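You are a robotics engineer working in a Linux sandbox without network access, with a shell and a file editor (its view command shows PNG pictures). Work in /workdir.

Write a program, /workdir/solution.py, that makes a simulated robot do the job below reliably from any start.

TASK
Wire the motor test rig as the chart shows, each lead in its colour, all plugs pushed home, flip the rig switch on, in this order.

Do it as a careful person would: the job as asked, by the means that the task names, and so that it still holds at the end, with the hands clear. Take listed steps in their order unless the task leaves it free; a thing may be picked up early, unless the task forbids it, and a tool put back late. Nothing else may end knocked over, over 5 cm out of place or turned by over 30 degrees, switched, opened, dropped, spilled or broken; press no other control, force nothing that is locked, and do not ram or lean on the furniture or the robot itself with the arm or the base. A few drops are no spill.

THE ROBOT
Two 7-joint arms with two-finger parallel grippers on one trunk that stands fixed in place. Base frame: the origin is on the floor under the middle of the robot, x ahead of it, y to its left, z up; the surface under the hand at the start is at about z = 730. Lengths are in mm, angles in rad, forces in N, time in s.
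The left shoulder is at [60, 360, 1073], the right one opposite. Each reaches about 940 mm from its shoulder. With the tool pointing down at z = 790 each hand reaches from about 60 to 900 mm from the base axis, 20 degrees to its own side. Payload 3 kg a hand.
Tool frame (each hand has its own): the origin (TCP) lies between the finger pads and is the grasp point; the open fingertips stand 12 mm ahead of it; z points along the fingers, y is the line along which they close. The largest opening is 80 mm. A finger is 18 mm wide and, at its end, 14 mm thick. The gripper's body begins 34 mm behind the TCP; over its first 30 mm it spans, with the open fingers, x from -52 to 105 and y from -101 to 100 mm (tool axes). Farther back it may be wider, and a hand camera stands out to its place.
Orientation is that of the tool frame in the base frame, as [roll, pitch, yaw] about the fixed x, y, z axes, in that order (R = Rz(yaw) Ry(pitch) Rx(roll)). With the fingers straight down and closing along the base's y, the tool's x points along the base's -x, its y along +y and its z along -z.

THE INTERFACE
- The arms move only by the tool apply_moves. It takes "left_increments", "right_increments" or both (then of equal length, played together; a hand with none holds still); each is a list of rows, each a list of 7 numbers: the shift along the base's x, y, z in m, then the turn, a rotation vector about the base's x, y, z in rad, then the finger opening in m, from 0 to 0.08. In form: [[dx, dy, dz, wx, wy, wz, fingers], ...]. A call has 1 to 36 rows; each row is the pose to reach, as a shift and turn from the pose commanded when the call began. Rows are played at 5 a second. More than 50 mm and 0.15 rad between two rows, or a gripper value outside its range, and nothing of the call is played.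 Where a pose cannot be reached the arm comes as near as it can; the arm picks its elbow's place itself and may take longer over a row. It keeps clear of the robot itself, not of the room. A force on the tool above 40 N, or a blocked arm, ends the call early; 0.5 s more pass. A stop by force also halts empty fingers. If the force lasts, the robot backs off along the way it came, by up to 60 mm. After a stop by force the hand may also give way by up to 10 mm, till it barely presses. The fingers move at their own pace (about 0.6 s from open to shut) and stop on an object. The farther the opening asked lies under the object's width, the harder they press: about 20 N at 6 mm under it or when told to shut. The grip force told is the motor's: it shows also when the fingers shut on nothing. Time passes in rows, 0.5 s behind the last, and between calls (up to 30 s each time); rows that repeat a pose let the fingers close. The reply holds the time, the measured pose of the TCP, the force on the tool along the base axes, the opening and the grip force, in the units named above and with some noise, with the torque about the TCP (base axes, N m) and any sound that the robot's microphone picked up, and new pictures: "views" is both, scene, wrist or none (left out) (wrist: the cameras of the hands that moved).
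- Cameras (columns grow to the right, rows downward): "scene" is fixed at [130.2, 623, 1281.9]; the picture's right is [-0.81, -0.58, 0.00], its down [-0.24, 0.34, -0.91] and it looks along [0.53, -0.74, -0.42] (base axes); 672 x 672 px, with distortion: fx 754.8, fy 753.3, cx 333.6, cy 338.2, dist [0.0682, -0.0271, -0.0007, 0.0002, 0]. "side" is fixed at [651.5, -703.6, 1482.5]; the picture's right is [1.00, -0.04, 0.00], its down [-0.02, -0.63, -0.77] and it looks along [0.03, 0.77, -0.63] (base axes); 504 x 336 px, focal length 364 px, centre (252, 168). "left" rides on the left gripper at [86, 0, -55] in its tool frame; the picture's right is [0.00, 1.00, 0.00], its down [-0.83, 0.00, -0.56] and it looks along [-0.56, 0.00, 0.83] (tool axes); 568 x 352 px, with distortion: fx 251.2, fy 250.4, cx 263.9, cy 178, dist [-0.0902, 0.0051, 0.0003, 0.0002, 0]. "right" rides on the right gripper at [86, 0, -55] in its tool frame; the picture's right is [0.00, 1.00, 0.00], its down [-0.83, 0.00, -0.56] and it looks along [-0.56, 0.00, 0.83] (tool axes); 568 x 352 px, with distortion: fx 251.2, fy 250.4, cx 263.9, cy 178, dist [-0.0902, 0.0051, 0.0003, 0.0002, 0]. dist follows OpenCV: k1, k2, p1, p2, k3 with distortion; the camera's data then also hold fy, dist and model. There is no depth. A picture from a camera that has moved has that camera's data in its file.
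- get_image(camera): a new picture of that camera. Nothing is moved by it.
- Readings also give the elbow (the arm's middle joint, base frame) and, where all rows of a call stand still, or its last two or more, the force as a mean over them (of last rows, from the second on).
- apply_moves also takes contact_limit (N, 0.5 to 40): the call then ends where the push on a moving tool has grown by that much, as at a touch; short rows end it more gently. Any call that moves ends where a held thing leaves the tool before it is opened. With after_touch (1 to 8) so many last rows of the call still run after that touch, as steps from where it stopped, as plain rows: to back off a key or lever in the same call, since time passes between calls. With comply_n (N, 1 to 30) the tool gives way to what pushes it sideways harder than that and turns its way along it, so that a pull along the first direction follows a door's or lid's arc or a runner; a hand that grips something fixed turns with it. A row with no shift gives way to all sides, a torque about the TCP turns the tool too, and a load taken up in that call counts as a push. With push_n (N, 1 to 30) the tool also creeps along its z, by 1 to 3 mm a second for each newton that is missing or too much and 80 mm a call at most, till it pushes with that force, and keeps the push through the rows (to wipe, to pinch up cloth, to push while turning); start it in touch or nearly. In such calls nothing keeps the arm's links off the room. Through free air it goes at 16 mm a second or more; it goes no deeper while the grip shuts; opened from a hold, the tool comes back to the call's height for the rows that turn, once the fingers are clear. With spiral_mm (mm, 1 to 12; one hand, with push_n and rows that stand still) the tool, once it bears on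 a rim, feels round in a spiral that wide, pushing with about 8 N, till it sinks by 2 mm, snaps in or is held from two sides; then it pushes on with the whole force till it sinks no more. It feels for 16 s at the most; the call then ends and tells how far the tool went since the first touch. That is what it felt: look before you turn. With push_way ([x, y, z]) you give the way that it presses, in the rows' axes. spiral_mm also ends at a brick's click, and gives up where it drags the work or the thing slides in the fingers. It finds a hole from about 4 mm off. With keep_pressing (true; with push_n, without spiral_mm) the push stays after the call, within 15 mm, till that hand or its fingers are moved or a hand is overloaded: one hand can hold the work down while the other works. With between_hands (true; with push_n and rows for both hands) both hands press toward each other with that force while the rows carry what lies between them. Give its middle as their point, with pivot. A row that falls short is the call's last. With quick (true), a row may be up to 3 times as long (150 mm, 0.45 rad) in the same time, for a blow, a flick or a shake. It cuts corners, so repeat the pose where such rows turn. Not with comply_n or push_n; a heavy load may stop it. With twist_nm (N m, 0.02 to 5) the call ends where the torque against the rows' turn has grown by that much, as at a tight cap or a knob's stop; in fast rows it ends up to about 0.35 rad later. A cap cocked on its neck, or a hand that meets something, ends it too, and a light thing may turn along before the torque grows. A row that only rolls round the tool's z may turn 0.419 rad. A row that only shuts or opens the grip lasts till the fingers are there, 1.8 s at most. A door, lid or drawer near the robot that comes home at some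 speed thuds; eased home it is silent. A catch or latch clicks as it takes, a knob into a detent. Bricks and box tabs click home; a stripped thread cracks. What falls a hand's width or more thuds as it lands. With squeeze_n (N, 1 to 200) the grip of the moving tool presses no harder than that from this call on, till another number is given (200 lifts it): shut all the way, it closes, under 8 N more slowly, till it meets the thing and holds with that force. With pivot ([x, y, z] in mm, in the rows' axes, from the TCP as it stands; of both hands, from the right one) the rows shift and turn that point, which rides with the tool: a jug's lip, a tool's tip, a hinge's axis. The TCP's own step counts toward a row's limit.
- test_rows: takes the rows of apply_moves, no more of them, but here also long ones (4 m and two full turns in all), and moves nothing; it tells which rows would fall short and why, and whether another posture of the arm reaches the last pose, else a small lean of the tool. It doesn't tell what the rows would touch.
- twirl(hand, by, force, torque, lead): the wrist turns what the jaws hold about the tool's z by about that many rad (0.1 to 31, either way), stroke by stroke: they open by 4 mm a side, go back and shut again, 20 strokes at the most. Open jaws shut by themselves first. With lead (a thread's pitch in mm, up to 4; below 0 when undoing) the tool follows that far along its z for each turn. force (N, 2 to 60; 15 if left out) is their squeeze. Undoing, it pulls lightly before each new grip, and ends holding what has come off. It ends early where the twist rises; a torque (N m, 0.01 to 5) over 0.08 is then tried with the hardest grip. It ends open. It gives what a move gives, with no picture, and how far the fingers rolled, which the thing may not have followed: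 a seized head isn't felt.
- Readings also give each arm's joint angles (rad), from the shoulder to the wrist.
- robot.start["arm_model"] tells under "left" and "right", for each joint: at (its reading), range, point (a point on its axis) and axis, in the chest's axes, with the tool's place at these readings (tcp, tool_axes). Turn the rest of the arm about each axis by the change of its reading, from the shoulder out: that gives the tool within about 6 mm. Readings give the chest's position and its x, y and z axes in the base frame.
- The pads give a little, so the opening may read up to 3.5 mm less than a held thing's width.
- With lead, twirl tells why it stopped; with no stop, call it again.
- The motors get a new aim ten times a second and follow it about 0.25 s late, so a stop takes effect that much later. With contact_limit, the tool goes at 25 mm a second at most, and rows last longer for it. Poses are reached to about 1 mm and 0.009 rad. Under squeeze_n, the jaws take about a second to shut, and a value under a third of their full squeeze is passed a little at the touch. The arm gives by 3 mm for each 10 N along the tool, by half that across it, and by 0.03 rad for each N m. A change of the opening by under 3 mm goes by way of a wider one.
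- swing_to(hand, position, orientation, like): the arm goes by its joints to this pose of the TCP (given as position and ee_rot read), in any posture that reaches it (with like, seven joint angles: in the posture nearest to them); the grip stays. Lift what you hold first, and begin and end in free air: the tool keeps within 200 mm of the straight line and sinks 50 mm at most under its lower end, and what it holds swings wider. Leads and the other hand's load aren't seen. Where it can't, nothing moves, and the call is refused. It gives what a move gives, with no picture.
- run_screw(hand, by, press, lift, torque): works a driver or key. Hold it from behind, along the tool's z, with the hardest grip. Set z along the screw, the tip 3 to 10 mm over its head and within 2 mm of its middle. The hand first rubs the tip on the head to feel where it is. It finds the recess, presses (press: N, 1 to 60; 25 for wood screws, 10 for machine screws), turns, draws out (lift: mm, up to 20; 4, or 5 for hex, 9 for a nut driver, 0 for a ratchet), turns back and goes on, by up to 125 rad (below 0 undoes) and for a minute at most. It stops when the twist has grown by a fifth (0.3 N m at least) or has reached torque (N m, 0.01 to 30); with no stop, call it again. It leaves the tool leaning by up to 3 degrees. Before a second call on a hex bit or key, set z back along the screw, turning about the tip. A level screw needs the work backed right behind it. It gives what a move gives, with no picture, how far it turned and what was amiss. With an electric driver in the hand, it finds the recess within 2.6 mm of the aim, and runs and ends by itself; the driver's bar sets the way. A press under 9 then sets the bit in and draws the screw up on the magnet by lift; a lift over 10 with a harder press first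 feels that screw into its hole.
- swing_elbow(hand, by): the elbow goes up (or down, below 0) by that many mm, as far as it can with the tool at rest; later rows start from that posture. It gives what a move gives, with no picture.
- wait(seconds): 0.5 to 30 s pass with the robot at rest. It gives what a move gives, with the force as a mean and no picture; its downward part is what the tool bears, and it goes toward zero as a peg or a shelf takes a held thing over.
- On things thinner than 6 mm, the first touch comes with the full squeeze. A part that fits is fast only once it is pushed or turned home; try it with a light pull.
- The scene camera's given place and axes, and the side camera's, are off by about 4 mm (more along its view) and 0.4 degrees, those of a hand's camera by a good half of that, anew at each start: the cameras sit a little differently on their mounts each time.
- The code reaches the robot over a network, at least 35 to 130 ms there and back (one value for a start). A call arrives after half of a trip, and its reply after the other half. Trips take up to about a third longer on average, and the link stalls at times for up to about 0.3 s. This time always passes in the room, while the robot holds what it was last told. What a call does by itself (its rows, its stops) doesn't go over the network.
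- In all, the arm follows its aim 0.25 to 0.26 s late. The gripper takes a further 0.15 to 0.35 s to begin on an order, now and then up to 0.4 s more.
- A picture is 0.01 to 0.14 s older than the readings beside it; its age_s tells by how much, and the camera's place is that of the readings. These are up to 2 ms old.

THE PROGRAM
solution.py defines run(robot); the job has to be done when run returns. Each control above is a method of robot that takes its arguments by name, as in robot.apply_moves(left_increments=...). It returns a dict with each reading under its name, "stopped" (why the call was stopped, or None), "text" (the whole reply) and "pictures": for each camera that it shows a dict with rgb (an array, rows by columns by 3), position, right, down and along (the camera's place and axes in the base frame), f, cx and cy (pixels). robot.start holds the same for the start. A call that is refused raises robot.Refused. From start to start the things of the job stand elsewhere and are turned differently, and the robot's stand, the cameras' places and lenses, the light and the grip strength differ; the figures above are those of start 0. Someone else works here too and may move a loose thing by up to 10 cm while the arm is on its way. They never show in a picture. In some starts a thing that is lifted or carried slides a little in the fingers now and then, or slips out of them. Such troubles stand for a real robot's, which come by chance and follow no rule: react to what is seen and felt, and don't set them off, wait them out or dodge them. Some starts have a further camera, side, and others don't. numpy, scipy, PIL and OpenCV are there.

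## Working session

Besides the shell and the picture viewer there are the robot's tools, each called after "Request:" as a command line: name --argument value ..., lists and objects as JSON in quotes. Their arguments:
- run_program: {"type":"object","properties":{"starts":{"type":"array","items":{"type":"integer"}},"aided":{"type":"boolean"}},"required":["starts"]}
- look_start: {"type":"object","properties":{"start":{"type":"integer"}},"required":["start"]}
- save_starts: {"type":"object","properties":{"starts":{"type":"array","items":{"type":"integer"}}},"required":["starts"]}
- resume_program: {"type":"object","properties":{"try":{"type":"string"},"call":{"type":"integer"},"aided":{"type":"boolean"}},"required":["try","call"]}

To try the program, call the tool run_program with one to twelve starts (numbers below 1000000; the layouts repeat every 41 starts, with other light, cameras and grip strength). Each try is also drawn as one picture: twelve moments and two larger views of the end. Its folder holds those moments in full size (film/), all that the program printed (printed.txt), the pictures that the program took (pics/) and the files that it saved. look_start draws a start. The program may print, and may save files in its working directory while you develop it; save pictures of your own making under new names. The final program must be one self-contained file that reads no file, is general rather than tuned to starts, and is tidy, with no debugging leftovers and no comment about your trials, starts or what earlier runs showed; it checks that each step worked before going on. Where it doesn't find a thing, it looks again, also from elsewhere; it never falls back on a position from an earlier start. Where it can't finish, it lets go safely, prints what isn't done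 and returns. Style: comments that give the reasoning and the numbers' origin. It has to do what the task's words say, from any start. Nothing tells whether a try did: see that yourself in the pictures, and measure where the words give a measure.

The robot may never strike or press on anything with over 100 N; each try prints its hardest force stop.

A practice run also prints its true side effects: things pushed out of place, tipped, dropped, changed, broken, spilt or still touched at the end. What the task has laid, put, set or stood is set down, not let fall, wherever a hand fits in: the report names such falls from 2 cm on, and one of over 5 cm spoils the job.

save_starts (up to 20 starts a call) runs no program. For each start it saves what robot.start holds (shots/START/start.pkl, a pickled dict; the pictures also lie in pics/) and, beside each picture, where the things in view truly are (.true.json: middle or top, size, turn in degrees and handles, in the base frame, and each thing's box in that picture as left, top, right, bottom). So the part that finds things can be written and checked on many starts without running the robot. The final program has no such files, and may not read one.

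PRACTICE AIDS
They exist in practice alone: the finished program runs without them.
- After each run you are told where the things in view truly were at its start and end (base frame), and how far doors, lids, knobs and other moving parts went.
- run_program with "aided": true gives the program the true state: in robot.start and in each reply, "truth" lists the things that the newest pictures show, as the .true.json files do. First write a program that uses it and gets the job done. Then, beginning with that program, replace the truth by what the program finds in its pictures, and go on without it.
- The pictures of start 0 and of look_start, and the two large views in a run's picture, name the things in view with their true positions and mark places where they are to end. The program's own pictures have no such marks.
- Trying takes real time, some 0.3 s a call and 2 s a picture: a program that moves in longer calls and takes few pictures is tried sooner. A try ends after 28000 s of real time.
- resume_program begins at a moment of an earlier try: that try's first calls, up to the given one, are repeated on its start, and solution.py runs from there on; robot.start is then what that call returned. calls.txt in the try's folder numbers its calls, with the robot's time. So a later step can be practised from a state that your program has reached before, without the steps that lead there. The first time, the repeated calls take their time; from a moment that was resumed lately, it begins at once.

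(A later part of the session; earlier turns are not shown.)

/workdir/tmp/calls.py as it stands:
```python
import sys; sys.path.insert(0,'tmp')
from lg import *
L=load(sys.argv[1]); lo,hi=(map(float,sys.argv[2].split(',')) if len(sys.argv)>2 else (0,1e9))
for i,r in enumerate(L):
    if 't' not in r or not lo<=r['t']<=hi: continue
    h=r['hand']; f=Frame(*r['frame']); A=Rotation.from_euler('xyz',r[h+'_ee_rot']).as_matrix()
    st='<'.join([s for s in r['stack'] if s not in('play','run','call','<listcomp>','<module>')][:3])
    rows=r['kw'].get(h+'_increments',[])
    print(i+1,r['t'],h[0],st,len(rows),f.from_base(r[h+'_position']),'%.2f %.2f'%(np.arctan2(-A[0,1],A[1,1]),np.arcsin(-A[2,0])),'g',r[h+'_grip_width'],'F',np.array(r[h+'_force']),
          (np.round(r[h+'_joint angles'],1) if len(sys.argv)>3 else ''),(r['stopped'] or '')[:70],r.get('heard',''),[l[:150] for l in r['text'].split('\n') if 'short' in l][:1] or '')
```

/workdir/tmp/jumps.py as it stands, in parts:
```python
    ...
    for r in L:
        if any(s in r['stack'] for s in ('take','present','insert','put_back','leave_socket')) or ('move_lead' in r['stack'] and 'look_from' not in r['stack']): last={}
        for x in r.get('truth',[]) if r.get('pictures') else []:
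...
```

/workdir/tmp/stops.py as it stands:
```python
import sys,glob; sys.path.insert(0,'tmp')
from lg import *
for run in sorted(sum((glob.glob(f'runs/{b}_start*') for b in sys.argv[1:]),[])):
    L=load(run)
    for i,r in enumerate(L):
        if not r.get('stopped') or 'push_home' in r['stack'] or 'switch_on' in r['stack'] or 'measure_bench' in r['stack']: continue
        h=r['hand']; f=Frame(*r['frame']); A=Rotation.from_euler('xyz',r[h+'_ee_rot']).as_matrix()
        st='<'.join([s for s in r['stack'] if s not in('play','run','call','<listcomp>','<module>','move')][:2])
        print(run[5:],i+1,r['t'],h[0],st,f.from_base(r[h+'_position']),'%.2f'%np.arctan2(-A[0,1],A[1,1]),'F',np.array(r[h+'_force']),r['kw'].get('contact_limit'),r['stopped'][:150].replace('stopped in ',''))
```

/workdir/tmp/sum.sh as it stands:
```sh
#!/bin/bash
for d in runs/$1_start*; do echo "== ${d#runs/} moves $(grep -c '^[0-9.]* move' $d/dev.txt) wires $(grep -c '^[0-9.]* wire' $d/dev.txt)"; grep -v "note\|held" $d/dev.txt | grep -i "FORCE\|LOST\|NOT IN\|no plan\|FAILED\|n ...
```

```bash
cd /workdir; tmp/sum.sh 021; python tmp/stops.py 021 | cut -c1-200; grep -h gaps runs/021_*/dev.txt; ls runs/021_start88/pics | head -30
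```

```text
== 021_start77 moves 5 wires 10
== 021_start78 moves 4 wires 11
  NOT IN None [-136.64   98.77   91.05   -0.     -0.3 ] None
== 021_start79 moves 7 wires 10
  no plan red 1.62
== 021_start80 moves 6 wires 10
== 021_start82 moves 5 wires 11
  NOT IN None [-135.02 -126.33   90.6    -0.     -0.3 ] None
== 021_start83 moves 6 wires 10
  jam [-4.1  -0.77  0.8   0.   -0.01]
== 021_start84 moves 5 wires 11
  NOT IN None [-138.69  153.38   90.79    0.     -0.3 ] None
== 021_start85 moves 5 wires 11
  NOT IN None [-134.87 -137.33   89.82   -0.     -0.3 ] None
== 021_start86 moves 6 wires 10
== 021_start87 moves 6 wires 10
== 021_start88 moves 4 wires 10
  FORCE 79.6 ['move', 'measure_bench', 'do', 'run'] stopped in row 6 (left hand): the force on the tool passed
== 021_start90 moves 6 wires 11
  NOT IN None [-134.76 -152.97   90.06    0.     -0.3 ] None
021_start77 65 197.1 l leave_socket<plug_in [-13.9  89.7  61.5] 0.00 F [ 0.2 -0.8 -0.7] 12 row 6 (left hand): the force on the tool changed by as much as was asked; the commanded pose now lies on the 
021_start77 86 246.9 l leave_socket<plug_in [-14.3 188.8  61.5] -0.01 F [-1.   0.7 -0.5] 12 row 5 (left hand): the force on the tool changed by as much as was asked; the commanded pose now lies on the
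021_start77 133 390.8 l leave_socket<plug_in [-13.   53.7  61.9] -0.00 F [-0.4 -0.7  0. ] 12 row 4 (left hand): the force on the tool changed by as much as was asked; the commanded pose now lies on th
021_start77 153 443.2 r leave_socket<plug_in [-12.6 152.8  58.9] -0.01 F [ 1.  -0.2 -0.7] 12 row 7 (right hand): the force on the tool changed by as much as was asked; the commanded pose now lies on t
021_start77 200 586.3 r leave_socket<plug_in [-13.  -22.3  61.9] -0.00 F [-1.6  0.2  2.1] 12 row 5 (right hand): the force on the tool changed by as much as was asked; the commanded pose now lies on t
021_start77 222 638.4 r leave_socket<plug_in [ -14.1 -189.3   60.4] -0.00 F [-0.8  0.7  0.3] 12 row 5 (right hand): the force on the tool changed by as much as was asked; the commanded pose now lies o
021_start77 273 786.6 r leave_socket<plug_in [-13.7  13.8  61.1] -0.01 F [-1.1 -0.1 -0.2] 12 row 5 (right hand): the force on the tool changed by as much as was asked; the commanded pose now lies on t
021_start77 296 838.5 r leave_socket<plug_in [ -15.6 -117.1   61.9] -0.00 F [-0.6  0.2  0.5] 12 row 5 (right hand): the force on the tool changed by as much as was asked; the commanded pose now lies o
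021_start77 318 895.3 r take<move_lead [-263.7  -75.5   11.9] 2.44 F [-0.2 -0.6  0.5] 4 row 6 (right hand): the force on the tool changed by as much as was asked; the commanded pose now lies on the ro
021_start77 347 972.0 r leave_socket<plug_in [-14.4 -58.1  61. ] -0.01 F [ 0.8 -1.1 -0.3] 12 row 5 (right hand): the force on the tool changed by as much as was asked; the commanded pose now lies on t
021_start77 368 1022.9 r leave_socket<plug_in [ -15.4 -153.1   59.9] -0.01 F [-0.3 -0.6 -0.1] 12 row 7 (right hand): the force on the tool changed by as much as was asked; the commanded pose now lies 
021_start78 75 248.9 l leave_socket<plug_in [-13.2  89.4  62.4] -0.00 F [-0.3  0.4  0.9] 12 row 5 (left hand): the force on the tool changed by as much as was asked; the commanded pose now lies on the
021_start78 97 299.4 l leave_socket<plug_in [-12.3 188.6  61.7] -0.01 F [-1.  -0.7 -0.3] 12 row 5 (left hand): the force on the tool changed by as much as was asked; the commanded pose now lies on the
021_start78 147 444.4 l leave_socket<plug_in [-13.6  53.4  61.3] 0.00 F [-0.7  0.1  0.2] 12 row 6 (left hand): the force on the tool changed by as much as was asked; the commanded pose now lies on the
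021_start78 170 496.5 l leave_socket<plug_in [-13.3 152.2  62.1] 0.00 F [-0.9 -0.2 -0.3] 12 row 5 (left hand): the force on the tool changed by as much as was asked; the commanded pose now lies on the
021_start78 216 630.9 r leave_socket<plug_in [-13.8 -22.6  61.8] 0.00 F [ 0.5  0.8 -0.3] 12 row 4 (right hand): the force on the tool changed by as much as was asked; the commanded pose now lies on th
021_start78 228 658.3 r take<plug_in [-152.2 -220.6   13.5] -1.50 F [-1.2 -0.5 -0.2] 4 row 5 (right hand): the force on the tool changed by as much as was asked; the commanded pose now lies on the row
021_start78 239 685.4 r leave_socket<plug_in [ -14.1 -189.2   59.8] -0.00 F [ 1.1 -0.5 -0.1] 12 row 6 (right hand): the force on the tool changed by as much as was asked; the commanded pose now lies o
021_start78 288 822.8 r leave_socket<plug_in [-12.7  13.7  61.8] -0.01 F [-0.6 -0.4  0.4] 12 row 5 (right hand): the force on the tool changed by as much as was asked; the commanded pose now lies on t
021_start78 311 882.8 r leave_socket<plug_in [ -15.8 -118.    62.7] 0.01 F [-0.6  0.   0.2] 12 row 6 (right hand): the force on the tool changed by as much as was asked; the commanded pose now lies on
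021_start78 360 1013.9 r leave_socket<plug_in [-15.5 -58.6  61.2] -0.00 F [-0.8 -0.7  0.1] 12 row 6 (right hand): the force on the tool changed by as much as was asked; the commanded pose now lies on 
021_start78 382 1063.5 r leave_socket<plug_in [ -14.3 -153.4   62.4] -0.00 F [-0.1  0.  -0.5] 12 row 6 (right hand): the force on the tool changed by as much as was asked; the commanded pose now lies 
021_start79 93 312.6 r leave_socket<plug_in [-13.7 -57.8  61.8] 0.00 F [0.1 0.9 0.8] 12 row 6 (right hand): the force on the tool changed by as much as was asked; the commanded pose now lies on the ro
021_start79 116 361.5 r leave_socket<plug_in [ -13.8 -152.8   61.1] -0.01 F [-1.6  0.2 -0.6] 12 row 5 (right hand): the force on the tool changed by as much as was asked; the commanded pose now lies o
021_start79 186 602.9 r leave_socket<plug_in [-13.4 -21.9  61.3] -0.01 F [-0.5  0.8  0.7] 12 row 5 (right hand): the force on the tool changed by as much as was asked; the commanded pose now lies on t
021_start79 208 656.8 r leave_socket<plug_in [ -13.2 -188.5   62. ] -0.01 F [-0.6 -0.1  0.1] 12 row 6 (right hand): the force on the tool changed by as much as was asked; the commanded pose now lies o
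021_start79 255 800.9 r leave_socket<plug_in [-13.4  14.1  62. ] -0.01 F [0.8 0.  0.4] 12 row 5 (right hand): the force on the tool changed by as much as was asked; the commanded pose now lies on the 
021_start79 277 855.0 r leave_socket<plug_in [ -11.8 -116.9   60.4] -0.00 F [ 0.1 -0.4 -0.4] 12 row 6 (right hand): the force on the tool changed by as much as was asked; the commanded pose now lies o
021_start79 323 992.9 l leave_socket<plug_in [-14.8  89.9  62. ] -0.00 F [-0.8 -0.6  0.3] 12 row 5 (left hand): the force on the tool changed by as much as was asked; the commanded pose now lies on th
021_start79 344 1047.3 r leave_socket<plug_in [-14.5 189.2  62.1] -0.00 F [0.3 0.9 0.6] 12 row 5 (right hand): the force on the tool changed by as much as was asked; the commanded pose now lies on the
021_start79 392 1190.4 l leave_socket<plug_in [-13.8  54.1  61.4] -0.00 F [-0.7 -0.2 -0.6] 12 row 6 (left hand): the force on the tool changed by as much as was asked; the commanded pose now lies on t
021_start79 416 1248.3 r leave_socket<plug_in [-15.3 152.9  62.5] 0.00 F [-0.4  0.5 -0.1] 12 row 4 (right hand): the force on the tool changed by as much as was asked; the commanded pose now lies on t
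021_start80 63 207.9 r leave_socket<plug_in [-15.7 -22.3  60.1] -0.00 F [-0.9  0.2 -0.6] 12 row 5 (right hand): the force on the tool changed by as much as was asked; the commanded pose now lies on th
021_start80 86 261.4 r leave_socket<plug_in [ -13.6 -189.7   61.2] -0.00 F [-0.6 -1.   1.9] 12 row 4 (right hand): the force on the tool changed by as much as was asked; the commanded pose now lies on
021_start80 134 408.6 r leave_socket<plug_in [-15.   13.7  60.8] -0.01 F [-0.1  0.7  0.4] 12 row 4 (right hand): the force on the tool changed by as much as was asked; the commanded pose now lies on t
021_start80 155 460.4 r leave_socket<plug_in [ -14.3 -117.4   59.5] -0.00 F [-0.9  0.3  0.4] 12 row 5 (right hand): the force on the tool changed by as much as was asked; the commanded pose now lies o
021_start80 203 603.5 r leave_socket<plug_in [-13.8 -58.3  61.4] -0.01 F [-0.2  0.4  0.6] 12 row 5 (right hand): the force on the tool changed by as much as was asked; the commanded pose now lies on t
021_start80 224 653.4 r leave_socket<plug_in [ -14.7 -153.8   60.8] -0.00 F [-0.7 -0.3 -0.5] 12 row 6 (right hand): the force on the tool changed by as much as was asked; the commanded pose now lies o
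021_start80 300 885.1 l leave_socket<plug_in [-13.9  53.7  62.3] -0.01 F [ 0.8  0.3 -1.2] 12 row 5 (left hand): the force on the tool changed by as much as was asked; the commanded pose now lies on th
021_start80 312 913.0 l take<plug_in [-145.1  230.8   13.7] 1.52 F [-0.6 -0.3  0. ] 4 row 6 (left hand): the force on the tool changed by as much as was asked; the commanded pose now lies on the row's
021_start80 323 939.9 l leave_socket<plug_in [-15.7 152.5  61.3] 0.00 F [-0.2  1.6 -0.3] 12 row 6 (left hand): the force on the tool changed by as much as was asked; the commanded pose now lies on the
021_start80 373 1080.3 l leave_socket<plug_in [-14.2  89.6  61.3] -0.01 F [0.  0.5 0.3] 12 row 5 (left hand): the force on the tool changed by as much as was asked; the commanded pose now lies on the 
021_start80 394 1133.7 l leave_socket<plug_in [-13.6 188.2  61.8] -0.00 F [-0.4  0.  -0.1] 12 row 5 (left hand): the force on the tool changed by as much as was asked; the commanded pose now lies on t
021_start82 50 159.9 r leave_socket<plug_in [-14.2 -21.7  61.4] -0.01 F [-0.6  0.1  0.2] 12 row 6 (right hand): the force on the tool changed by as much as was asked; the commanded pose now lies on th
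021_start82 70 211.8 r leave_socket<plug_in [ -13.5 -189.    61.7] -0.00 F [-0.4 -0.5  0.6] 12 row 5 (right hand): the force on the tool changed by as much as was asked; the commanded pose now lies on
021_start82 118 364.2 r leave_socket<plug_in [-13.1  14.2  62. ] -0.01 F [-0.8  0.  -1.1] 12 row 4 (right hand): the force on the tool changed by as much as was asked; the commanded pose now lies on t
021_start82 154 461.8 r leave_socket<plug_in [ -13.7 -116.5   61.9] -0.01 F [-0.2 -0.3 -0.1] 12 row 5 (right hand): the force on the tool changed by as much as was asked; the commanded pose now lies o
021_start82 202 610.2 r leave_socket<plug_in [-14.6 -57.8  62.1] 0.00 F [-1.5  0.  -0.8] 12 row 4 (right hand): the force on the tool changed by as much as was asked; the commanded pose now lies on th
021_start82 224 665.7 r leave_socket<plug_in [ -15.1 -153.    61.4] 0.00 F [-0.1 -0.4  0.6] 12 row 5 (right hand): the force on the tool changed by as much as was asked; the commanded pose now lies on
021_start82 301 903.6 l leave_socket<plug_in [-13.4  90.   61.4] -0.01 F [-0.7  0.5 -0.2] 12 row 5 (left hand): the force on the tool changed by as much as was asked; the commanded pose now lies on th
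021_start82 324 956.7 l leave_socket<plug_in [-14.4 189.2  61.5] -0.00 F [-0.2  0.7  0.2] 12 row 5 (left hand): the force on the tool changed by as much as was asked; the commanded pose now lies on th
021_start82 371 1087.9 l leave_socket<plug_in [-13.5  54.1  61.5] -0.00 F [-0.2  0.2  1.2] 12 row 5 (left hand): the force on the tool changed by as much as was asked; the commanded pose now lies on t
021_start82 393 1141.1 l leave_socket<plug_in [-14.4 153.1  61.2] -0.00 F [-0.5  0.1  0.7] 12 row 5 (left hand): the force on the tool changed by as much as was asked; the commanded pose now lies on t
021_start83 49 159.3 r leave_socket<plug_in [-13.8 -22.4  61.8] 0.00 F [ 0.  -0.2  0.1] 12 row 5 (right hand): the force on the tool changed by as much as was asked; the commanded pose now lies on the
021_start83 60 183.9 r take<plug_in [ -98.5 -197.6   13.3] -1.03 F [ 0.2  0.1 -0.2] 4 row 5 (right hand): the force on the tool changed by as much as was asked; the commanded pose now lies on the row'
021_start83 71 209.1 r leave_socket<plug_in [ -14.6 -189.5   59.7] -0.00 F [ 0.3 -1.3 -0.9] 12 row 4 (right hand): the force on the tool changed by as much as was asked; the commanded pose now lies on
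021_start83 120 352.1 r leave_socket<plug_in [-14.   13.5  60.6] -0.01 F [-0.7  0.  -0.2] 12 row 5 (right hand): the force on the tool changed by as much as was asked; the commanded pose now lies on t
021_start83 142 403.4 r leave_socket<plug_in [ -15.1 -117.8   62.4] -0.00 F [-1.8 -0.1  2.2] 12 row 5 (right hand): the force on the tool changed by as much as was asked; the commanded pose now lies o
021_start83 189 544.9 r leave_socket<plug_in [-16.  -58.6  60.3] -0.01 F [-0.4 -0.2 -0.9] 12 row 5 (right hand): the force on the tool changed by as much as was asked; the commanded pose now lies on t
021_start83 211 595.7 r leave_socket<plug_in [ -15.6 -153.8   61.6] -0.00 F [ 0.9 -0.3 -0.4] 12 row 4 (right hand): the force on the tool changed by as much as was asked; the commanded pose now lies o
021_start83 313 928.2 l leave_socket<plug_in [-15.2  53.2  62.1] 0.00 F [-0.4  1.4  0.6] 12 row 5 (left hand): the force on the tool changed by as much as was asked; the commanded pose now lies on the
021_start83 336 980.3 l leave_socket<plug_in [-13.2 152.1  61.9] -0.00 F [-0.8  0.3 -0.3] 12 row 5 (left hand): the force on the tool changed by as much as was asked; the commanded pose now lies on th
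021_start83 356 1036.4 r take<move_lead [-282.4 -261.9   12. ] 1.88 F [-0.3  0.  -0.2] 4 row 3 (right hand): the force on the tool changed by as much as was asked; the commanded pose now lies on the r
021_start83 384 1116.4 l leave_socket<plug_in [-14.4  89.3  60.8] -0.01 F [-0.4 -1.2  0.3] 12 row 5 (left hand): the force on the tool changed by as much as was asked; the commanded pose now lies on t
021_start83 407 1165.6 l leave_socket<plug_in [-13.2 188.1  61.3] -0.00 F [ 0.2 -0.7  0.9] 12 row 6 (left hand): the force on the tool changed by as much as was asked; the commanded pose now lies on t
021_start84 54 186.6 l take<plug_in [-130.   220.9   13.4] 0.09 F [-0.5  0.1  0. ] 4 row 5 (left hand): the force on the tool changed by as much as was asked; the commanded pose now lies on the row's 
021_start84 65 209.4 l leave_socket<plug_in [-12.9  89.9  60.9] -0.00 F [-1.5 -0.1  1.7] 12 row 6 (left hand): the force on the tool changed by as much as was asked; the commanded pose now lies on the
021_start84 89 263.5 l leave_socket<plug_in [-11.5 188.8  62.2] -0.00 F [ 0.  -1.  -0.2] 12 row 6 (left hand): the force on the tool changed by as much as was asked; the commanded pose now lies on the
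021_start84 135 405.2 l leave_socket<plug_in [-13.   53.6  61.4] -0.00 F [ 0.7  0.4 -0.5] 12 row 4 (left hand): the force on the tool changed by as much as was asked; the commanded pose now lies on th
021_start84 173 509.2 r leave_socket<plug_in [-12.5 152.8  60.8] -0.01 F [-0.8 -0.3  0.2] 12 row 5 (right hand): the force on the tool changed by as much as was asked; the commanded pose now lies on t
021_start84 192 570.2 l take<move_lead [-236.7 -213.8   12.2] -1.52 F [-0.3 -0.4 -0.7] 4 row 4 (left hand): the force on the tool changed by as much as was asked; the commanded pose now lies on the ro
021_start84 224 660.4 r leave_socket<plug_in [-13.6 -22.2  61.9] 0.00 F [-0.8  0.8 -0.7] 12 row 5 (right hand): the force on the tool changed by as much as was asked; the commanded pose now lies on th
021_start84 247 718.5 l leave_socket<plug_in [ -15.2 -189.2   61.2] 0.01 F [0.2 0.7 0. ] 12 row 7 (left hand): the force on the tool changed by as much as was asked; the commanded pose now lies on the
021_start84 298 869.2 r leave_socket<plug_in [-13.8  13.8  61.2] 0.00 F [-0.5 -0.6 -0.7] 12 row 6 (right hand): the force on the tool changed by as much as was asked; the commanded pose now lies on th
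021_start84 320 923.8 l leave_socket<plug_in [ -14.1 -117.4   61. ] 0.00 F [ 0.7  0.2 -0.4] 12 row 6 (left hand): the force on the tool changed by as much as was asked; the commanded pose now lies on 
021_start84 341 981.0 l take<move_lead [-201.7  144.8   12.3] -2.07 F [-0.2 -0.3 -0.3] 4 row 3 (left hand): the force on the tool changed by as much as was asked; the commanded pose now lies on the ro
021_start84 370 1068.1 r leave_socket<plug_in [-13.  -58.4  61.9] 0.01 F [-0.3 -0.4  0.4] 12 row 7 (right hand): the force on the tool changed by as much as was asked; the commanded pose now lies on t
021_start84 390 1119.3 r leave_socket<plug_in [ -14.6 -153.1   60.8] -0.00 F [ 0.4 -0.3 -0.3] 12 row 6 (right hand): the force on the tool changed by as much as was asked; the commanded pose now lies 
021_start85 62 195.7 l leave_socket<plug_in [-14.4  89.6  61.5] 0.01 F [1.  1.  0.1] 12 row 6 (left hand): the force on the tool changed by as much as was asked; the commanded pose now lies on the row
021_start85 86 247.6 l leave_socket<plug_in [-14.  188.7  62.7] 0.00 F [-0.2 -0.5 -0.1] 12 row 5 (left hand): the force on the tool changed by as much as was asked; the commanded pose now lies on the 
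021_start85 134 388.3 l leave_socket<plug_in [-15.1  53.6  61.7] 0.00 F [-0.5 -0.7 -0.5] 12 row 6 (left hand): the force on the tool changed by as much as was asked; the commanded pose now lies on the
021_start85 153 437.6 l leave_socket<plug_in [-17.2 153.   60.2] -0.01 F [-0.4 -0.7 -0.3] 12 row 6 (left hand): the force on the tool changed by as much as was asked; the commanded pose now lies on th
021_start85 200 575.4 r leave_socket<plug_in [-14.5 -22.2  61.3] -0.01 F [-1.1 -0.2  0.5] 12 row 5 (right hand): the force on the tool changed by as much as was asked; the commanded pose now lies on t
021_start85 222 631.2 r leave_socket<plug_in [ -14.5 -189.4   61.4] 0.00 F [ 0.2 -0.5 -0.1] 12 row 6 (right hand): the force on the tool changed by as much as was asked; the commanded pose now lies on
021_start85 271 765.5 r leave_socket<plug_in [-14.6  14.   61.6] 0.00 F [0.  0.7 0.7] 12 row 6 (right hand): the force on the tool changed by as much as was asked; the commanded pose now lies on the r
021_start85 309 876.1 r leave_socket<plug_in [ -17.7 -116.9   62. ] -0.01 F [-0.5 -0.5 -0.3] 12 row 4 (right hand): the force on the tool changed by as much as was asked; the commanded pose now lies o
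021_start85 358 1005.2 r leave_socket<plug_in [-13.7 -58.1  61.5] 0.00 F [-0.7 -0.6  0.7] 12 row 4 (right hand): the force on the tool changed by as much as was asked; the commanded pose now lies on t
021_start85 380 1055.7 r leave_socket<plug_in [ -14.8 -153.1   61. ] -0.00 F [ 0.5 -0.7 -0.5] 12 row 5 (right hand): the force on the tool changed by as much as was asked; the commanded pose now lies 
021_start86 63 195.4 l leave_socket<plug_in [-12.9  89.5  61.6] 0.00 F [-0.5 -0.7 -0.1] 12 row 5 (left hand): the force on the tool changed by as much as was asked; the commanded pose now lies on the 
021_start86 85 245.8 l leave_socket<plug_in [-11.8 188.5  61.6] -0.00 F [-0.3 -0.4 -0.5] 12 row 5 (left hand): the force on the tool changed by as much as was asked; the commanded pose now lies on the
021_start86 132 382.1 r leave_socket<plug_in [-13.7 -22.5  60.7] -0.01 F [ 0.3 -0.2  0.1] 12 row 5 (right hand): the force on the tool changed by as much as was asked; the commanded pose now lies on t
021_start86 155 433.4 r leave_socket<plug_in [ -12.8 -189.4   61.7] -0.00 F [-1.   1.  -0.6] 12 row 5 (right hand): the force on the tool changed by as much as was asked; the commanded pose now lies o
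021_start86 192 550.3 r take<plug_in [-130.6 -224.    13.6] 0.11 F [0.3 0.1 0. ] 4 row 7 (right hand): the force on the tool changed by as much as was asked; the commanded pose now lies on the row's l
021_start86 202 573.6 r leave_socket<plug_in [-13.2  13.8  60.4] -0.01 F [-0.6  0.2 -0.6] 12 row 5 (right hand): the force on the tool changed by as much as was asked; the commanded pose now lies on t
021_start86 224 624.9 r leave_socket<plug_in [ -13.6 -117.4   60.5] -0.00 F [-0.1 -0.1  0.4] 12 row 5 (right hand): the force on the tool changed by as much as was asked; the commanded pose now lies o
021_start86 302 871.6 r leave_socket<plug_in [-15.3 -58.5  61.1] 0.00 F [-0.6 -0.1 -0.1] 12 row 5 (right hand): the force on the tool changed by as much as was asked; the commanded pose now lies on th
021_start86 323 917.9 r leave_socket<plug_in [ -16.8 -153.4   61.2] -0.00 F [-1.5 -0.4  0.5] 12 row 5 (right hand): the force on the tool changed by as much as was asked; the commanded pose now lies o
021_start86 369 1043.5 l leave_socket<plug_in [-14.7  53.3  61.7] -0.00 F [-0.6  0.6  0. ] 12 row 4 (left hand): the force on the tool changed by as much as was asked; the commanded pose now lies on t
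021_start86 392 1095.9 l leave_socket<plug_in [-14.5 152.5  61.2] -0.01 F [ 0.3 -0.1 -1.1] 12 row 4 (left hand): the force on the tool changed by as much as was asked; the commanded pose now lies on t
021_start87 61 206.9 l leave_socket<plug_in [-16.   89.5  61.9] 0.00 F [ 0.2 -0.2 -1.1] 12 row 6 (left hand): the force on the tool changed by as much as was asked; the commanded pose now lies on the 
021_start87 84 259.5 l leave_socket<plug_in [-13.7 188.6  60.8] -0.00 F [0.8 0.6 0.2] 12 row 6 (left hand): the force on the tool changed by as much as was asked; the commanded pose now lies on the ro
021_start87 130 402.9 l leave_socket<plug_in [-15.4  53.8  61.3] 0.00 F [0.1 0.2 0.7] 12 row 6 (left hand): the force on the tool changed by as much as was asked; the commanded pose now lies on the ro
021_start87 152 456.5 r leave_socket<plug_in [-12.9 152.7  61.8] -0.01 F [-0.3  0.7 -0.6] 12 row 6 (right hand): the force on the tool changed by as much as was asked; the commanded pose now lies on t
021_start87 228 701.0 r leave_socket<plug_in [-15.  -22.2  60.9] 0.00 F [1.  0.  0.4] 12 row 6 (right hand): the force on the tool changed by as much as was asked; the commanded pose now lies on the r
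021_start87 247 748.1 r leave_socket<plug_in [ -15.2 -189.3   60.7] 0.00 F [-0.1 -0.1 -0.7] 12 row 5 (right hand): the force on the tool changed by as much as was asked; the commanded pose now lies on
021_start87 292 880.0 r leave_socket<plug_in [-15.8 -58.2  60.7] -0.00 F [0.3 0.3 0.7] 12 row 6 (right hand): the force on the tool changed by as much as was asked; the commanded pose now lies on the 
021_start87 313 931.6 r leave_socket<plug_in [ -14.2 -153.1   59.7] -0.00 F [ 1.4 -0.2 -0.1] 12 row 6 (right hand): the force on the tool changed by as much as was asked; the commanded pose now lies o
021_start87 359 1067.0 r leave_socket<plug_in [-13.8  13.8  61.6] 0.00 F [-1.   1.3  0.1] 12 row 7 (right hand): the force on the tool changed by as much as was asked; the commanded pose now lies on t
021_start87 381 1121.5 l leave_socket<plug_in [ -16.9 -117.8   60.3] 0.01 F [-0.3 -1.3 -0.5] 12 row 5 (left hand): the force on the tool changed by as much as was asked; the commanded pose now lies on
021_start88 47 148.5 l leave_socket<plug_in [-13.1  89.9  61.8] -0.00 F [-0.4 -0.2 -0.4] 12 row 5 (left hand): the force on the tool changed by as much as was asked; the commanded pose now lies on the
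021_start88 68 194.5 l leave_socket<plug_in [-15.8 188.9  60.7] -0.00 F [-0.4  0.1 -0.2] 12 row 5 (left hand): the force on the tool changed by as much as was asked; the commanded pose now lies on the
021_start88 114 336.0 l leave_socket<plug_in [-13.6  54.   61.6] 0.00 F [-1.  -0.5 -1.2] 12 row 5 (left hand): the force on the tool changed by as much as was asked; the commanded pose now lies on the
021_start88 136 387.2 l leave_socket<plug_in [-13.6 152.8  61.5] -0.00 F [-0.9 -0.6 -0.2] 12 row 5 (left hand): the force on the tool changed by as much as was asked; the commanded pose now lies on th
021_start88 178 516.0 r leave_socket<plug_in [-13.7 -22.1  60.9] -0.00 F [-0.1 -0.2 -0.2] 12 row 5 (right hand): the force on the tool changed by as much as was asked; the commanded pose now lies on t
021_start88 198 564.7 r leave_socket<plug_in [ -13.8 -189.1   62. ] 0.00 F [0.  0.4 0.5] 12 row 5 (right hand): the force on the tool changed by as much as was asked; the commanded pose now lies on th
021_start88 246 705.4 r leave_socket<plug_in [-14.3 -58.2  61. ] -0.00 F [-1.3 -0.6  0.1] 12 row 5 (right hand): the force on the tool changed by as much as was asked; the commanded pose now lies on t
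021_start88 268 755.3 r leave_socket<plug_in [ -15.2 -153.2   60.8] 0.00 F [-0.1  0.5  1.1] 12 row 5 (right hand): the force on the tool changed by as much as was asked; the commanded pose now lies on
021_start88 314 889.6 r leave_socket<plug_in [-14.3  13.9  61.2] 0.00 F [-1.  -1.1 -0.2] 12 row 6 (right hand): the force on the tool changed by as much as was asked; the commanded pose now lies on th
021_start88 337 946.2 l leave_socket<plug_in [ -12.8 -117.4   60.9] 0.00 F [ 0.4  0.2 -0.7] 12 row 5 (left hand): the force on the tool changed by as much as was asked; the commanded pose now lies on 
021_start90 63 204.8 r leave_socket<plug_in [-13.6 -21.8  61.1] -0.01 F [ 0.1  0.2 -0.6] 12 row 5 (right hand): the force on the tool changed by as much as was asked; the commanded pose now lies on th
021_start90 83 253.3 r leave_socket<plug_in [ -13.4 -189.1   61.8] -0.00 F [-1.2  0.3  0.6] 12 row 4 (right hand): the force on the tool changed by as much as was asked; the commanded pose now lies on
021_start90 129 396.1 r leave_socket<plug_in [-13.7 -58.1  61.8] 0.01 F [0.4 0.  1. ] 12 row 5 (right hand): the force on the tool changed by as much as was asked; the commanded pose now lies on the r
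021_start90 145 440.0 r put_back<plug_in [-153.6 -235.    17.6] -1.28 F [-0.4  0.2  1.1] 5 row 2 (right hand): the force on the tool changed by as much as was asked; the commanded pose now lies on the
021_start90 165 492.5 r leave_socket<plug_in [ -12.4 -153.1   60.9] 0.00 F [ 0.2 -0.9 -0.1] 12 row 5 (right hand): the force on the tool changed by as much as was asked; the commanded pose now lies on
021_start90 211 633.8 r leave_socket<plug_in [-12.8  14.2  61.5] -0.00 F [ 0.   0.4 -0.3] 12 row 5 (right hand): the force on the tool changed by as much as was asked; the commanded pose now lies on t
021_start90 233 689.6 l leave_socket<plug_in [ -14.1 -117.2   61.5] 0.00 F [ 0.1 -0.2  1. ] 12 row 4 (left hand): the force on the tool changed by as much as was asked; the commanded pose now lies on 
021_start90 302 908.9 l leave_socket<plug_in [-13.   54.   61.7] -0.01 F [-0.8 -0.1  0.4] 12 row 5 (left hand): the force on the tool changed by as much as was asked; the commanded pose now lies on th
021_start90 325 960.9 l leave_socket<plug_in [-12.5 152.8  61.7] 0.00 F [ 0.  -0.9 -0.1] 12 row 5 (left hand): the force on the tool changed by as much as was asked; the commanded pose now lies on the
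021_start90 369 1092.0 l leave_socket<plug_in [-13.9  89.9  61.8] -0.00 F [-0.7 -0.3  0.5] 12 row 5 (left hand): the force on the tool changed by as much as was asked; the commanded pose now lies on t
021_start90 389 1140.5 l leave_socket<plug_in [-13.3 189.1  61.6] -0.01 F [-0.2 -0.7  0.1] 12 row 5 (left hand): the force on the tool changed by as much as was asked; the commanded pose now lies on t
gaps [0.75, 1.75, 0.5, 0.75, 0.0, 0.75, 0.25, -0.5, 0.25, -0.25]
gaps [0.0, 1.0, 0.0, 0.25, -0.5, 1.5, 0.0, -1.0, 0.0, 1.5]
gaps [0.25, 1.75, 0.0, 0.5, -0.25, 1.0, -0.5, -0.75, -0.5, 1.0]
gaps [-0.25, 1.75, -0.5, 0.0, -0.5, 1.0, -0.75, -1.25, -0.5, 1.0]
gaps [0.5, 2.0, 0.25, 0.75, 0.0, 1.25, 0.0, -0.75, 0.0, 1.25]
gaps [-0.75, 1.25, -0.75, 0.75, -1.0, 0.75, -1.0, -1.25, -0.75, -0.5]
gaps [-1.0, 0.75, -0.75, -0.25, -0.75, 0.5, -0.5, -1.0, -0.25, 1.5]
gaps [0.0, 0.75, -0.25, 0.5, -0.25, 0.5, -0.25, -0.75, -0.25, 1.5]
gaps [0.0, 1.0, -0.25, 0.5, -0.5, 1.0, -0.5, -0.75, 0.0, 1.25]
gaps [-0.5, 0.5, -0.5, -0.25, -0.25, 1.0, 0.0, -0.5, 0.5, 1.5]
gaps [0.0, 1.5, 0.0, 1.0, -0.25, 1.75, 0.0, -0.5, 0.25, 1.5]
gaps [-0.5, 1.25, -0.5, 0.25, -0.75, 0.75, -0.5, -1.0, -0.25, 0.25]
000_left.json
000_left.png
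000_right.json
000_right.png
000_scene.json
000_scene.png
000_side.json
000_side.png
004_left.json
004_left.png
005_left.json
005_left.png
007_left.json
007_left.png
008_left.json
008_left.png
010_left.json
010_left.png
011_left.json
011_left.png
014_right.json
014_right.png
015_right.json
015_right.png
017_right.json
017_right.png
018_right.json
018_right.png
019_right.json
019_right.png
```

View /workdir/runs/021_start88/film.png

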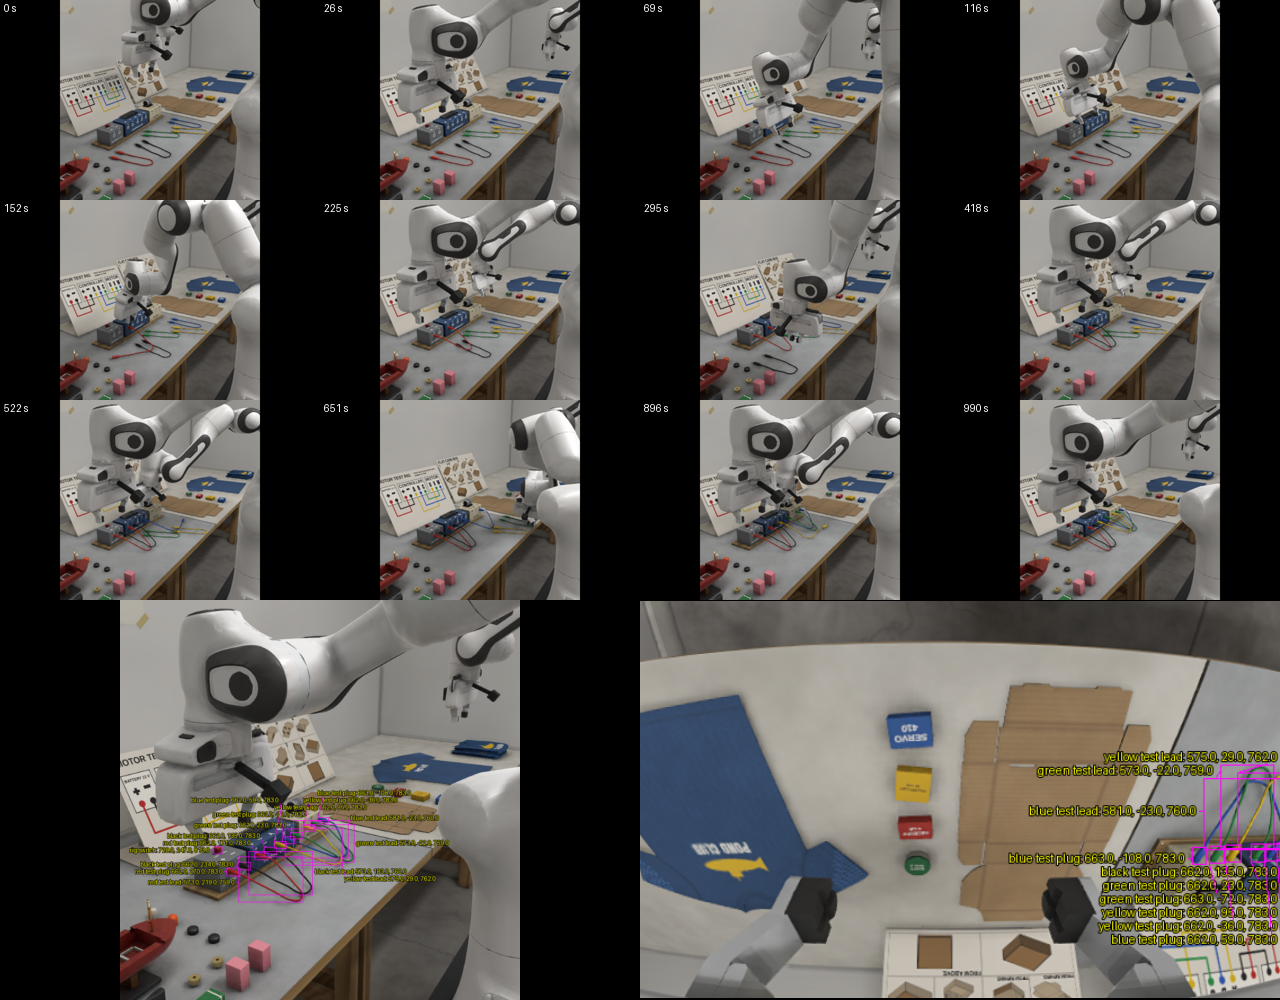

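```bash
cd /workdir; sed -i "s/'leave_socket'/'leave_socket'/" tmp/stops.py; cat tmp/stops.py; grep -h "^bench" runs/01[578]_*/dev.txt runs/021_*/dev.txt | awk '{printf "%.2f ", $2}'; echo; grep "^bench" runs/021_start88/dev.txt; python tmp/calls.py runs/021_start88 72,84 | cut -c1-200; for d in runs/021_*; do grep -B3 "NOT IN" $d/dev.txt | grep -v "NOT IN" | cut -c1-150; done
```

```text
import sys,glob; sys.path.insert(0,'tmp')
from lg import *
for run in sorted(sum((glob.glob(f'runs/{b}_start*') for b in sys.argv[1:]),[])):
    L=load(run)
    for i,r in enumerate(L):
        if not r.get('stopped') or 'push_home' in r['stack'] or 'switch_on' in r['stack'] or 'measure_bench' in r['stack']: continue
        h=r['hand']; f=Frame(*r['frame']); A=Rotation.from_euler('xyz',r[h+'_ee_rot']).as_matrix()
        st='<'.join([s for s in r['stack'] if s not in('play','run','call','<listcomp>','<module>','move')][:2])
        print(run[5:],i+1,r['t'],h[0],st,f.from_base(r[h+'_position']),'%.2f'%np.arctan2(-A[0,1],A[1,1]),'F',np.array(r[h+'_force']),r['kw'].get('contact_limit'),r['stopped'][:150].replace('stopped in ',''))
730.30 730.40 730.30 730.50 730.30 730.30 730.30 730.40 730.40 730.30 730.50 730.30 730.40 730.20 730.50 730.20 730.60 730.30 730.40 730.30 730.30 730.40 730.30 730.40 730.30 730.40 730.20 730.20 730.20 730.30 730.20 730.40 730.20 730.30 730.50 730.40 730.40 730.50 730.20 730.40 730.30 730.20 730.50 730.20 730.60 730.50 730.50 
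bench 730.5 [669.30293674  81.35282105 730.02631303] -300.0
27 74.3 l move<travel<measure_bench 11 [-261.3   38.8   90.1] -0.00 -0.01 g 0.1 F [-0.4  0.  -0.1]    
28 77.8 l move<measure_bench<do 2 [-259.5   40.6   15.5] -0.00 0.00 g 0.1 F [0.4 1.2 0.1]    
29 79.6 l move<measure_bench<do 11 [-259.    41.    12.5] 0.00 0.00 g 0.4 F [0.3 1.5 0.1]  stopped in row 6 (left hand): the force on the tool passed its limit a  
120.1 wire red 2 left 0.2 0
  take [ 2.   1.2  0.3  0.  -0. ] 10.0
  held [-138.915, 98.773, 82.024, -0.003, -0.479] [-1.5   0.    0.4   0.    0.05]
377.0 wire yellow 7 right 0.43 0.15
  take [-0.   0.3 -0.  -0.   0. ] 10.1
  held [-134.863, -126.318, 80.838, -0.005, -0.466] [-1.84  0.01  0.18  0.    0.12]
417.4 wire black 1 left 0.29 0
  take [ 0.9  2.4 -0.3  0.  -0. ] 9.9
  held [-140.906, 153.364, 82.634, 0.0, -0.462] [-1.34 -0.   -0.08  0.    0.04]
777.4 wire yellow 7 right 0.4 0.15
  take [-0.3 -0.8  0.2 -0.  -0. ] 10.2
  held [-135.77, -137.27, 80.786, -0.001, -0.448] [-2.03  0.   -0.15  0.    0.1 ]
408.1 wire green 8 right 0.27 0
  take [-0.5 -0.6  0.2 -0.  -0. ] 10.1
  held [-135.475, -152.989, 81.024, 0.0, -0.476] [-2.17 -0.    0.37  0.    0.2 ]
```

```bash
cd /workdir; grep -n "RIG_BLOCKS" -B3 -A8 src/p1_base.py | head -60; grep -n "def held_plug" -A62 src/p3_scene.py
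```

```text
32-SOCKET_Z = 53.0
33-SOCKETS = np.c_[np.zeros(10), SOCKET_Y, np.full(10, SOCKET_Z)]
34-# What a hand must not touch: X from, X to, Y from, Y to, top.
35:RIG_BLOCKS = ((-10, 85, -230, 232, 8),        # base board
36-              (0, 72, -214, 216, 76),         # the three housings
37-              (27, 70, -35, 65, 90),          # heat sink
38-              (30, 68, -200, -125, 107),      # motor, a lying cylinder
39-              (35, 63, -200, -125, 113),
40-              (42, 58, 158, 184, 90),         # switch knob, in either position
41-              (85, 400, -400, 400, 60),       # the chart, which leans back
42-              (130, 400, -400, 400, 330))
43-CHART_X = 250.0                               # about where its row of dots is
301:def held_plug(view, colour, guess):
302-    """The plug between the pads, seen with the bench behind it; None if none is there.
303-
304-    The camera looks along the plug at 26 degrees, so its outline grows by 1 mm for every
305-    3 degrees of pitch.  How far it is from the camera hardly shows, and is left to the guess.
306-    """
307-    ray = unit(guess[:3] - view.position)
308-    across, up = np.meshgrid(np.arange(-6, 6.1, 0.4), np.arange(-24, 20, 0.4))
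309-    side = view.tcp_axes[:, 1]
310-    spots = guess[:3] + across[..., None] * side + up[..., None] * np.cross(ray, side)
311-    rgb, clear = view.sample(spots, view.rgb, view.off_fingers(margin=0.6))
312-    # Each of the five colours is dark in at least one channel, and the bench in none.  It is
313-    # taken as white in two halves, since the hand's shadow lies on one of them.
314-    for half in (up > 0, up <= 0):
315-        pixels = rgb[half & (clear > 0.99)]
316-        bench = pixels[pixels.min(axis=1) >= np.percentile(pixels.min(axis=1), 70)]
317-        rgb[half] /= np.maximum(np.median(bench, axis=0), 1)
318-    darkest = rgb.min(axis=2)
319-    own = np.median(darkest[(np.abs(up) < 3) & (np.abs(across) < 3.5)])
320-    if own > 0.6:
321-        return None
322-    shows = ramp(darkest, 0.8, own)
323-    # The cable, in the middle, would pass for more of the plug, and so would leads behind it.
324-    masks = colour_masks(rgb, np.ones(3), 3)
325-    foreign = ndimage.maximum_filter(sum(masks[c] for c in PAINTS if c != colour) > 0.3, 3)
326-    weight = ((shows - 0.5) * clear * ~foreign * ((up > 0) | (np.abs(across) > 2.6))).ravel()
327-    rays = unit(spots.reshape(-1, 3) - view.position)[weight != 0]
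328-    behind = np.arange(0, PLUG_LENGTH + 1, 3.0)
329-
330-    def plugs_for(changes):
331-        return guess + changes @ [[*plug_way(guess), 0, 0], [0, 0, 1, 0, 0], [0, 0, 0, 0, 1]]
332-
333-    def cost(changes):
334-        costs = changes ** 2 @ [0.05, 0.15, 0]
335-        for number, plug in enumerate(plugs_for(changes)):
336-            way, centres = plug_way(plug), on_plug(plug, behind[:, None]) - view.position
337-            crossings = rays[:, None] * np.outer(1 / (rays @ way), centres @ way)[..., None]
338-            outside = (np.linalg.norm(crossings - centres, axis=2) - plug_radius(behind)).min(1)
339-            costs[number] -= 0.4 ** 2 * ramp(outside, 0.4, -0.4) @ weight[weight != 0]
340-        return costs
341-    return plugs_for(descend(cost, np.zeros(3), [1.5, 1.5, 0.1], 4)[0])
342-
343-
344-def knob_y(view):
345-    """Y of the red switch knob, seen from in front of it; None if it isn't to be seen."""
346-    spots = KNOB + grid(np.arange(-12, 16, 0.5), np.arange(-30, 20, 0.5), [4.0])[:, :, 0]
347-    edge, tells, _ = Sight(view).read("red", spots)
348-    red = (edge < 0) & (tells > 0)
349-    return spots[red][:, 1].mean() if red.sum() > 300 else None
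```

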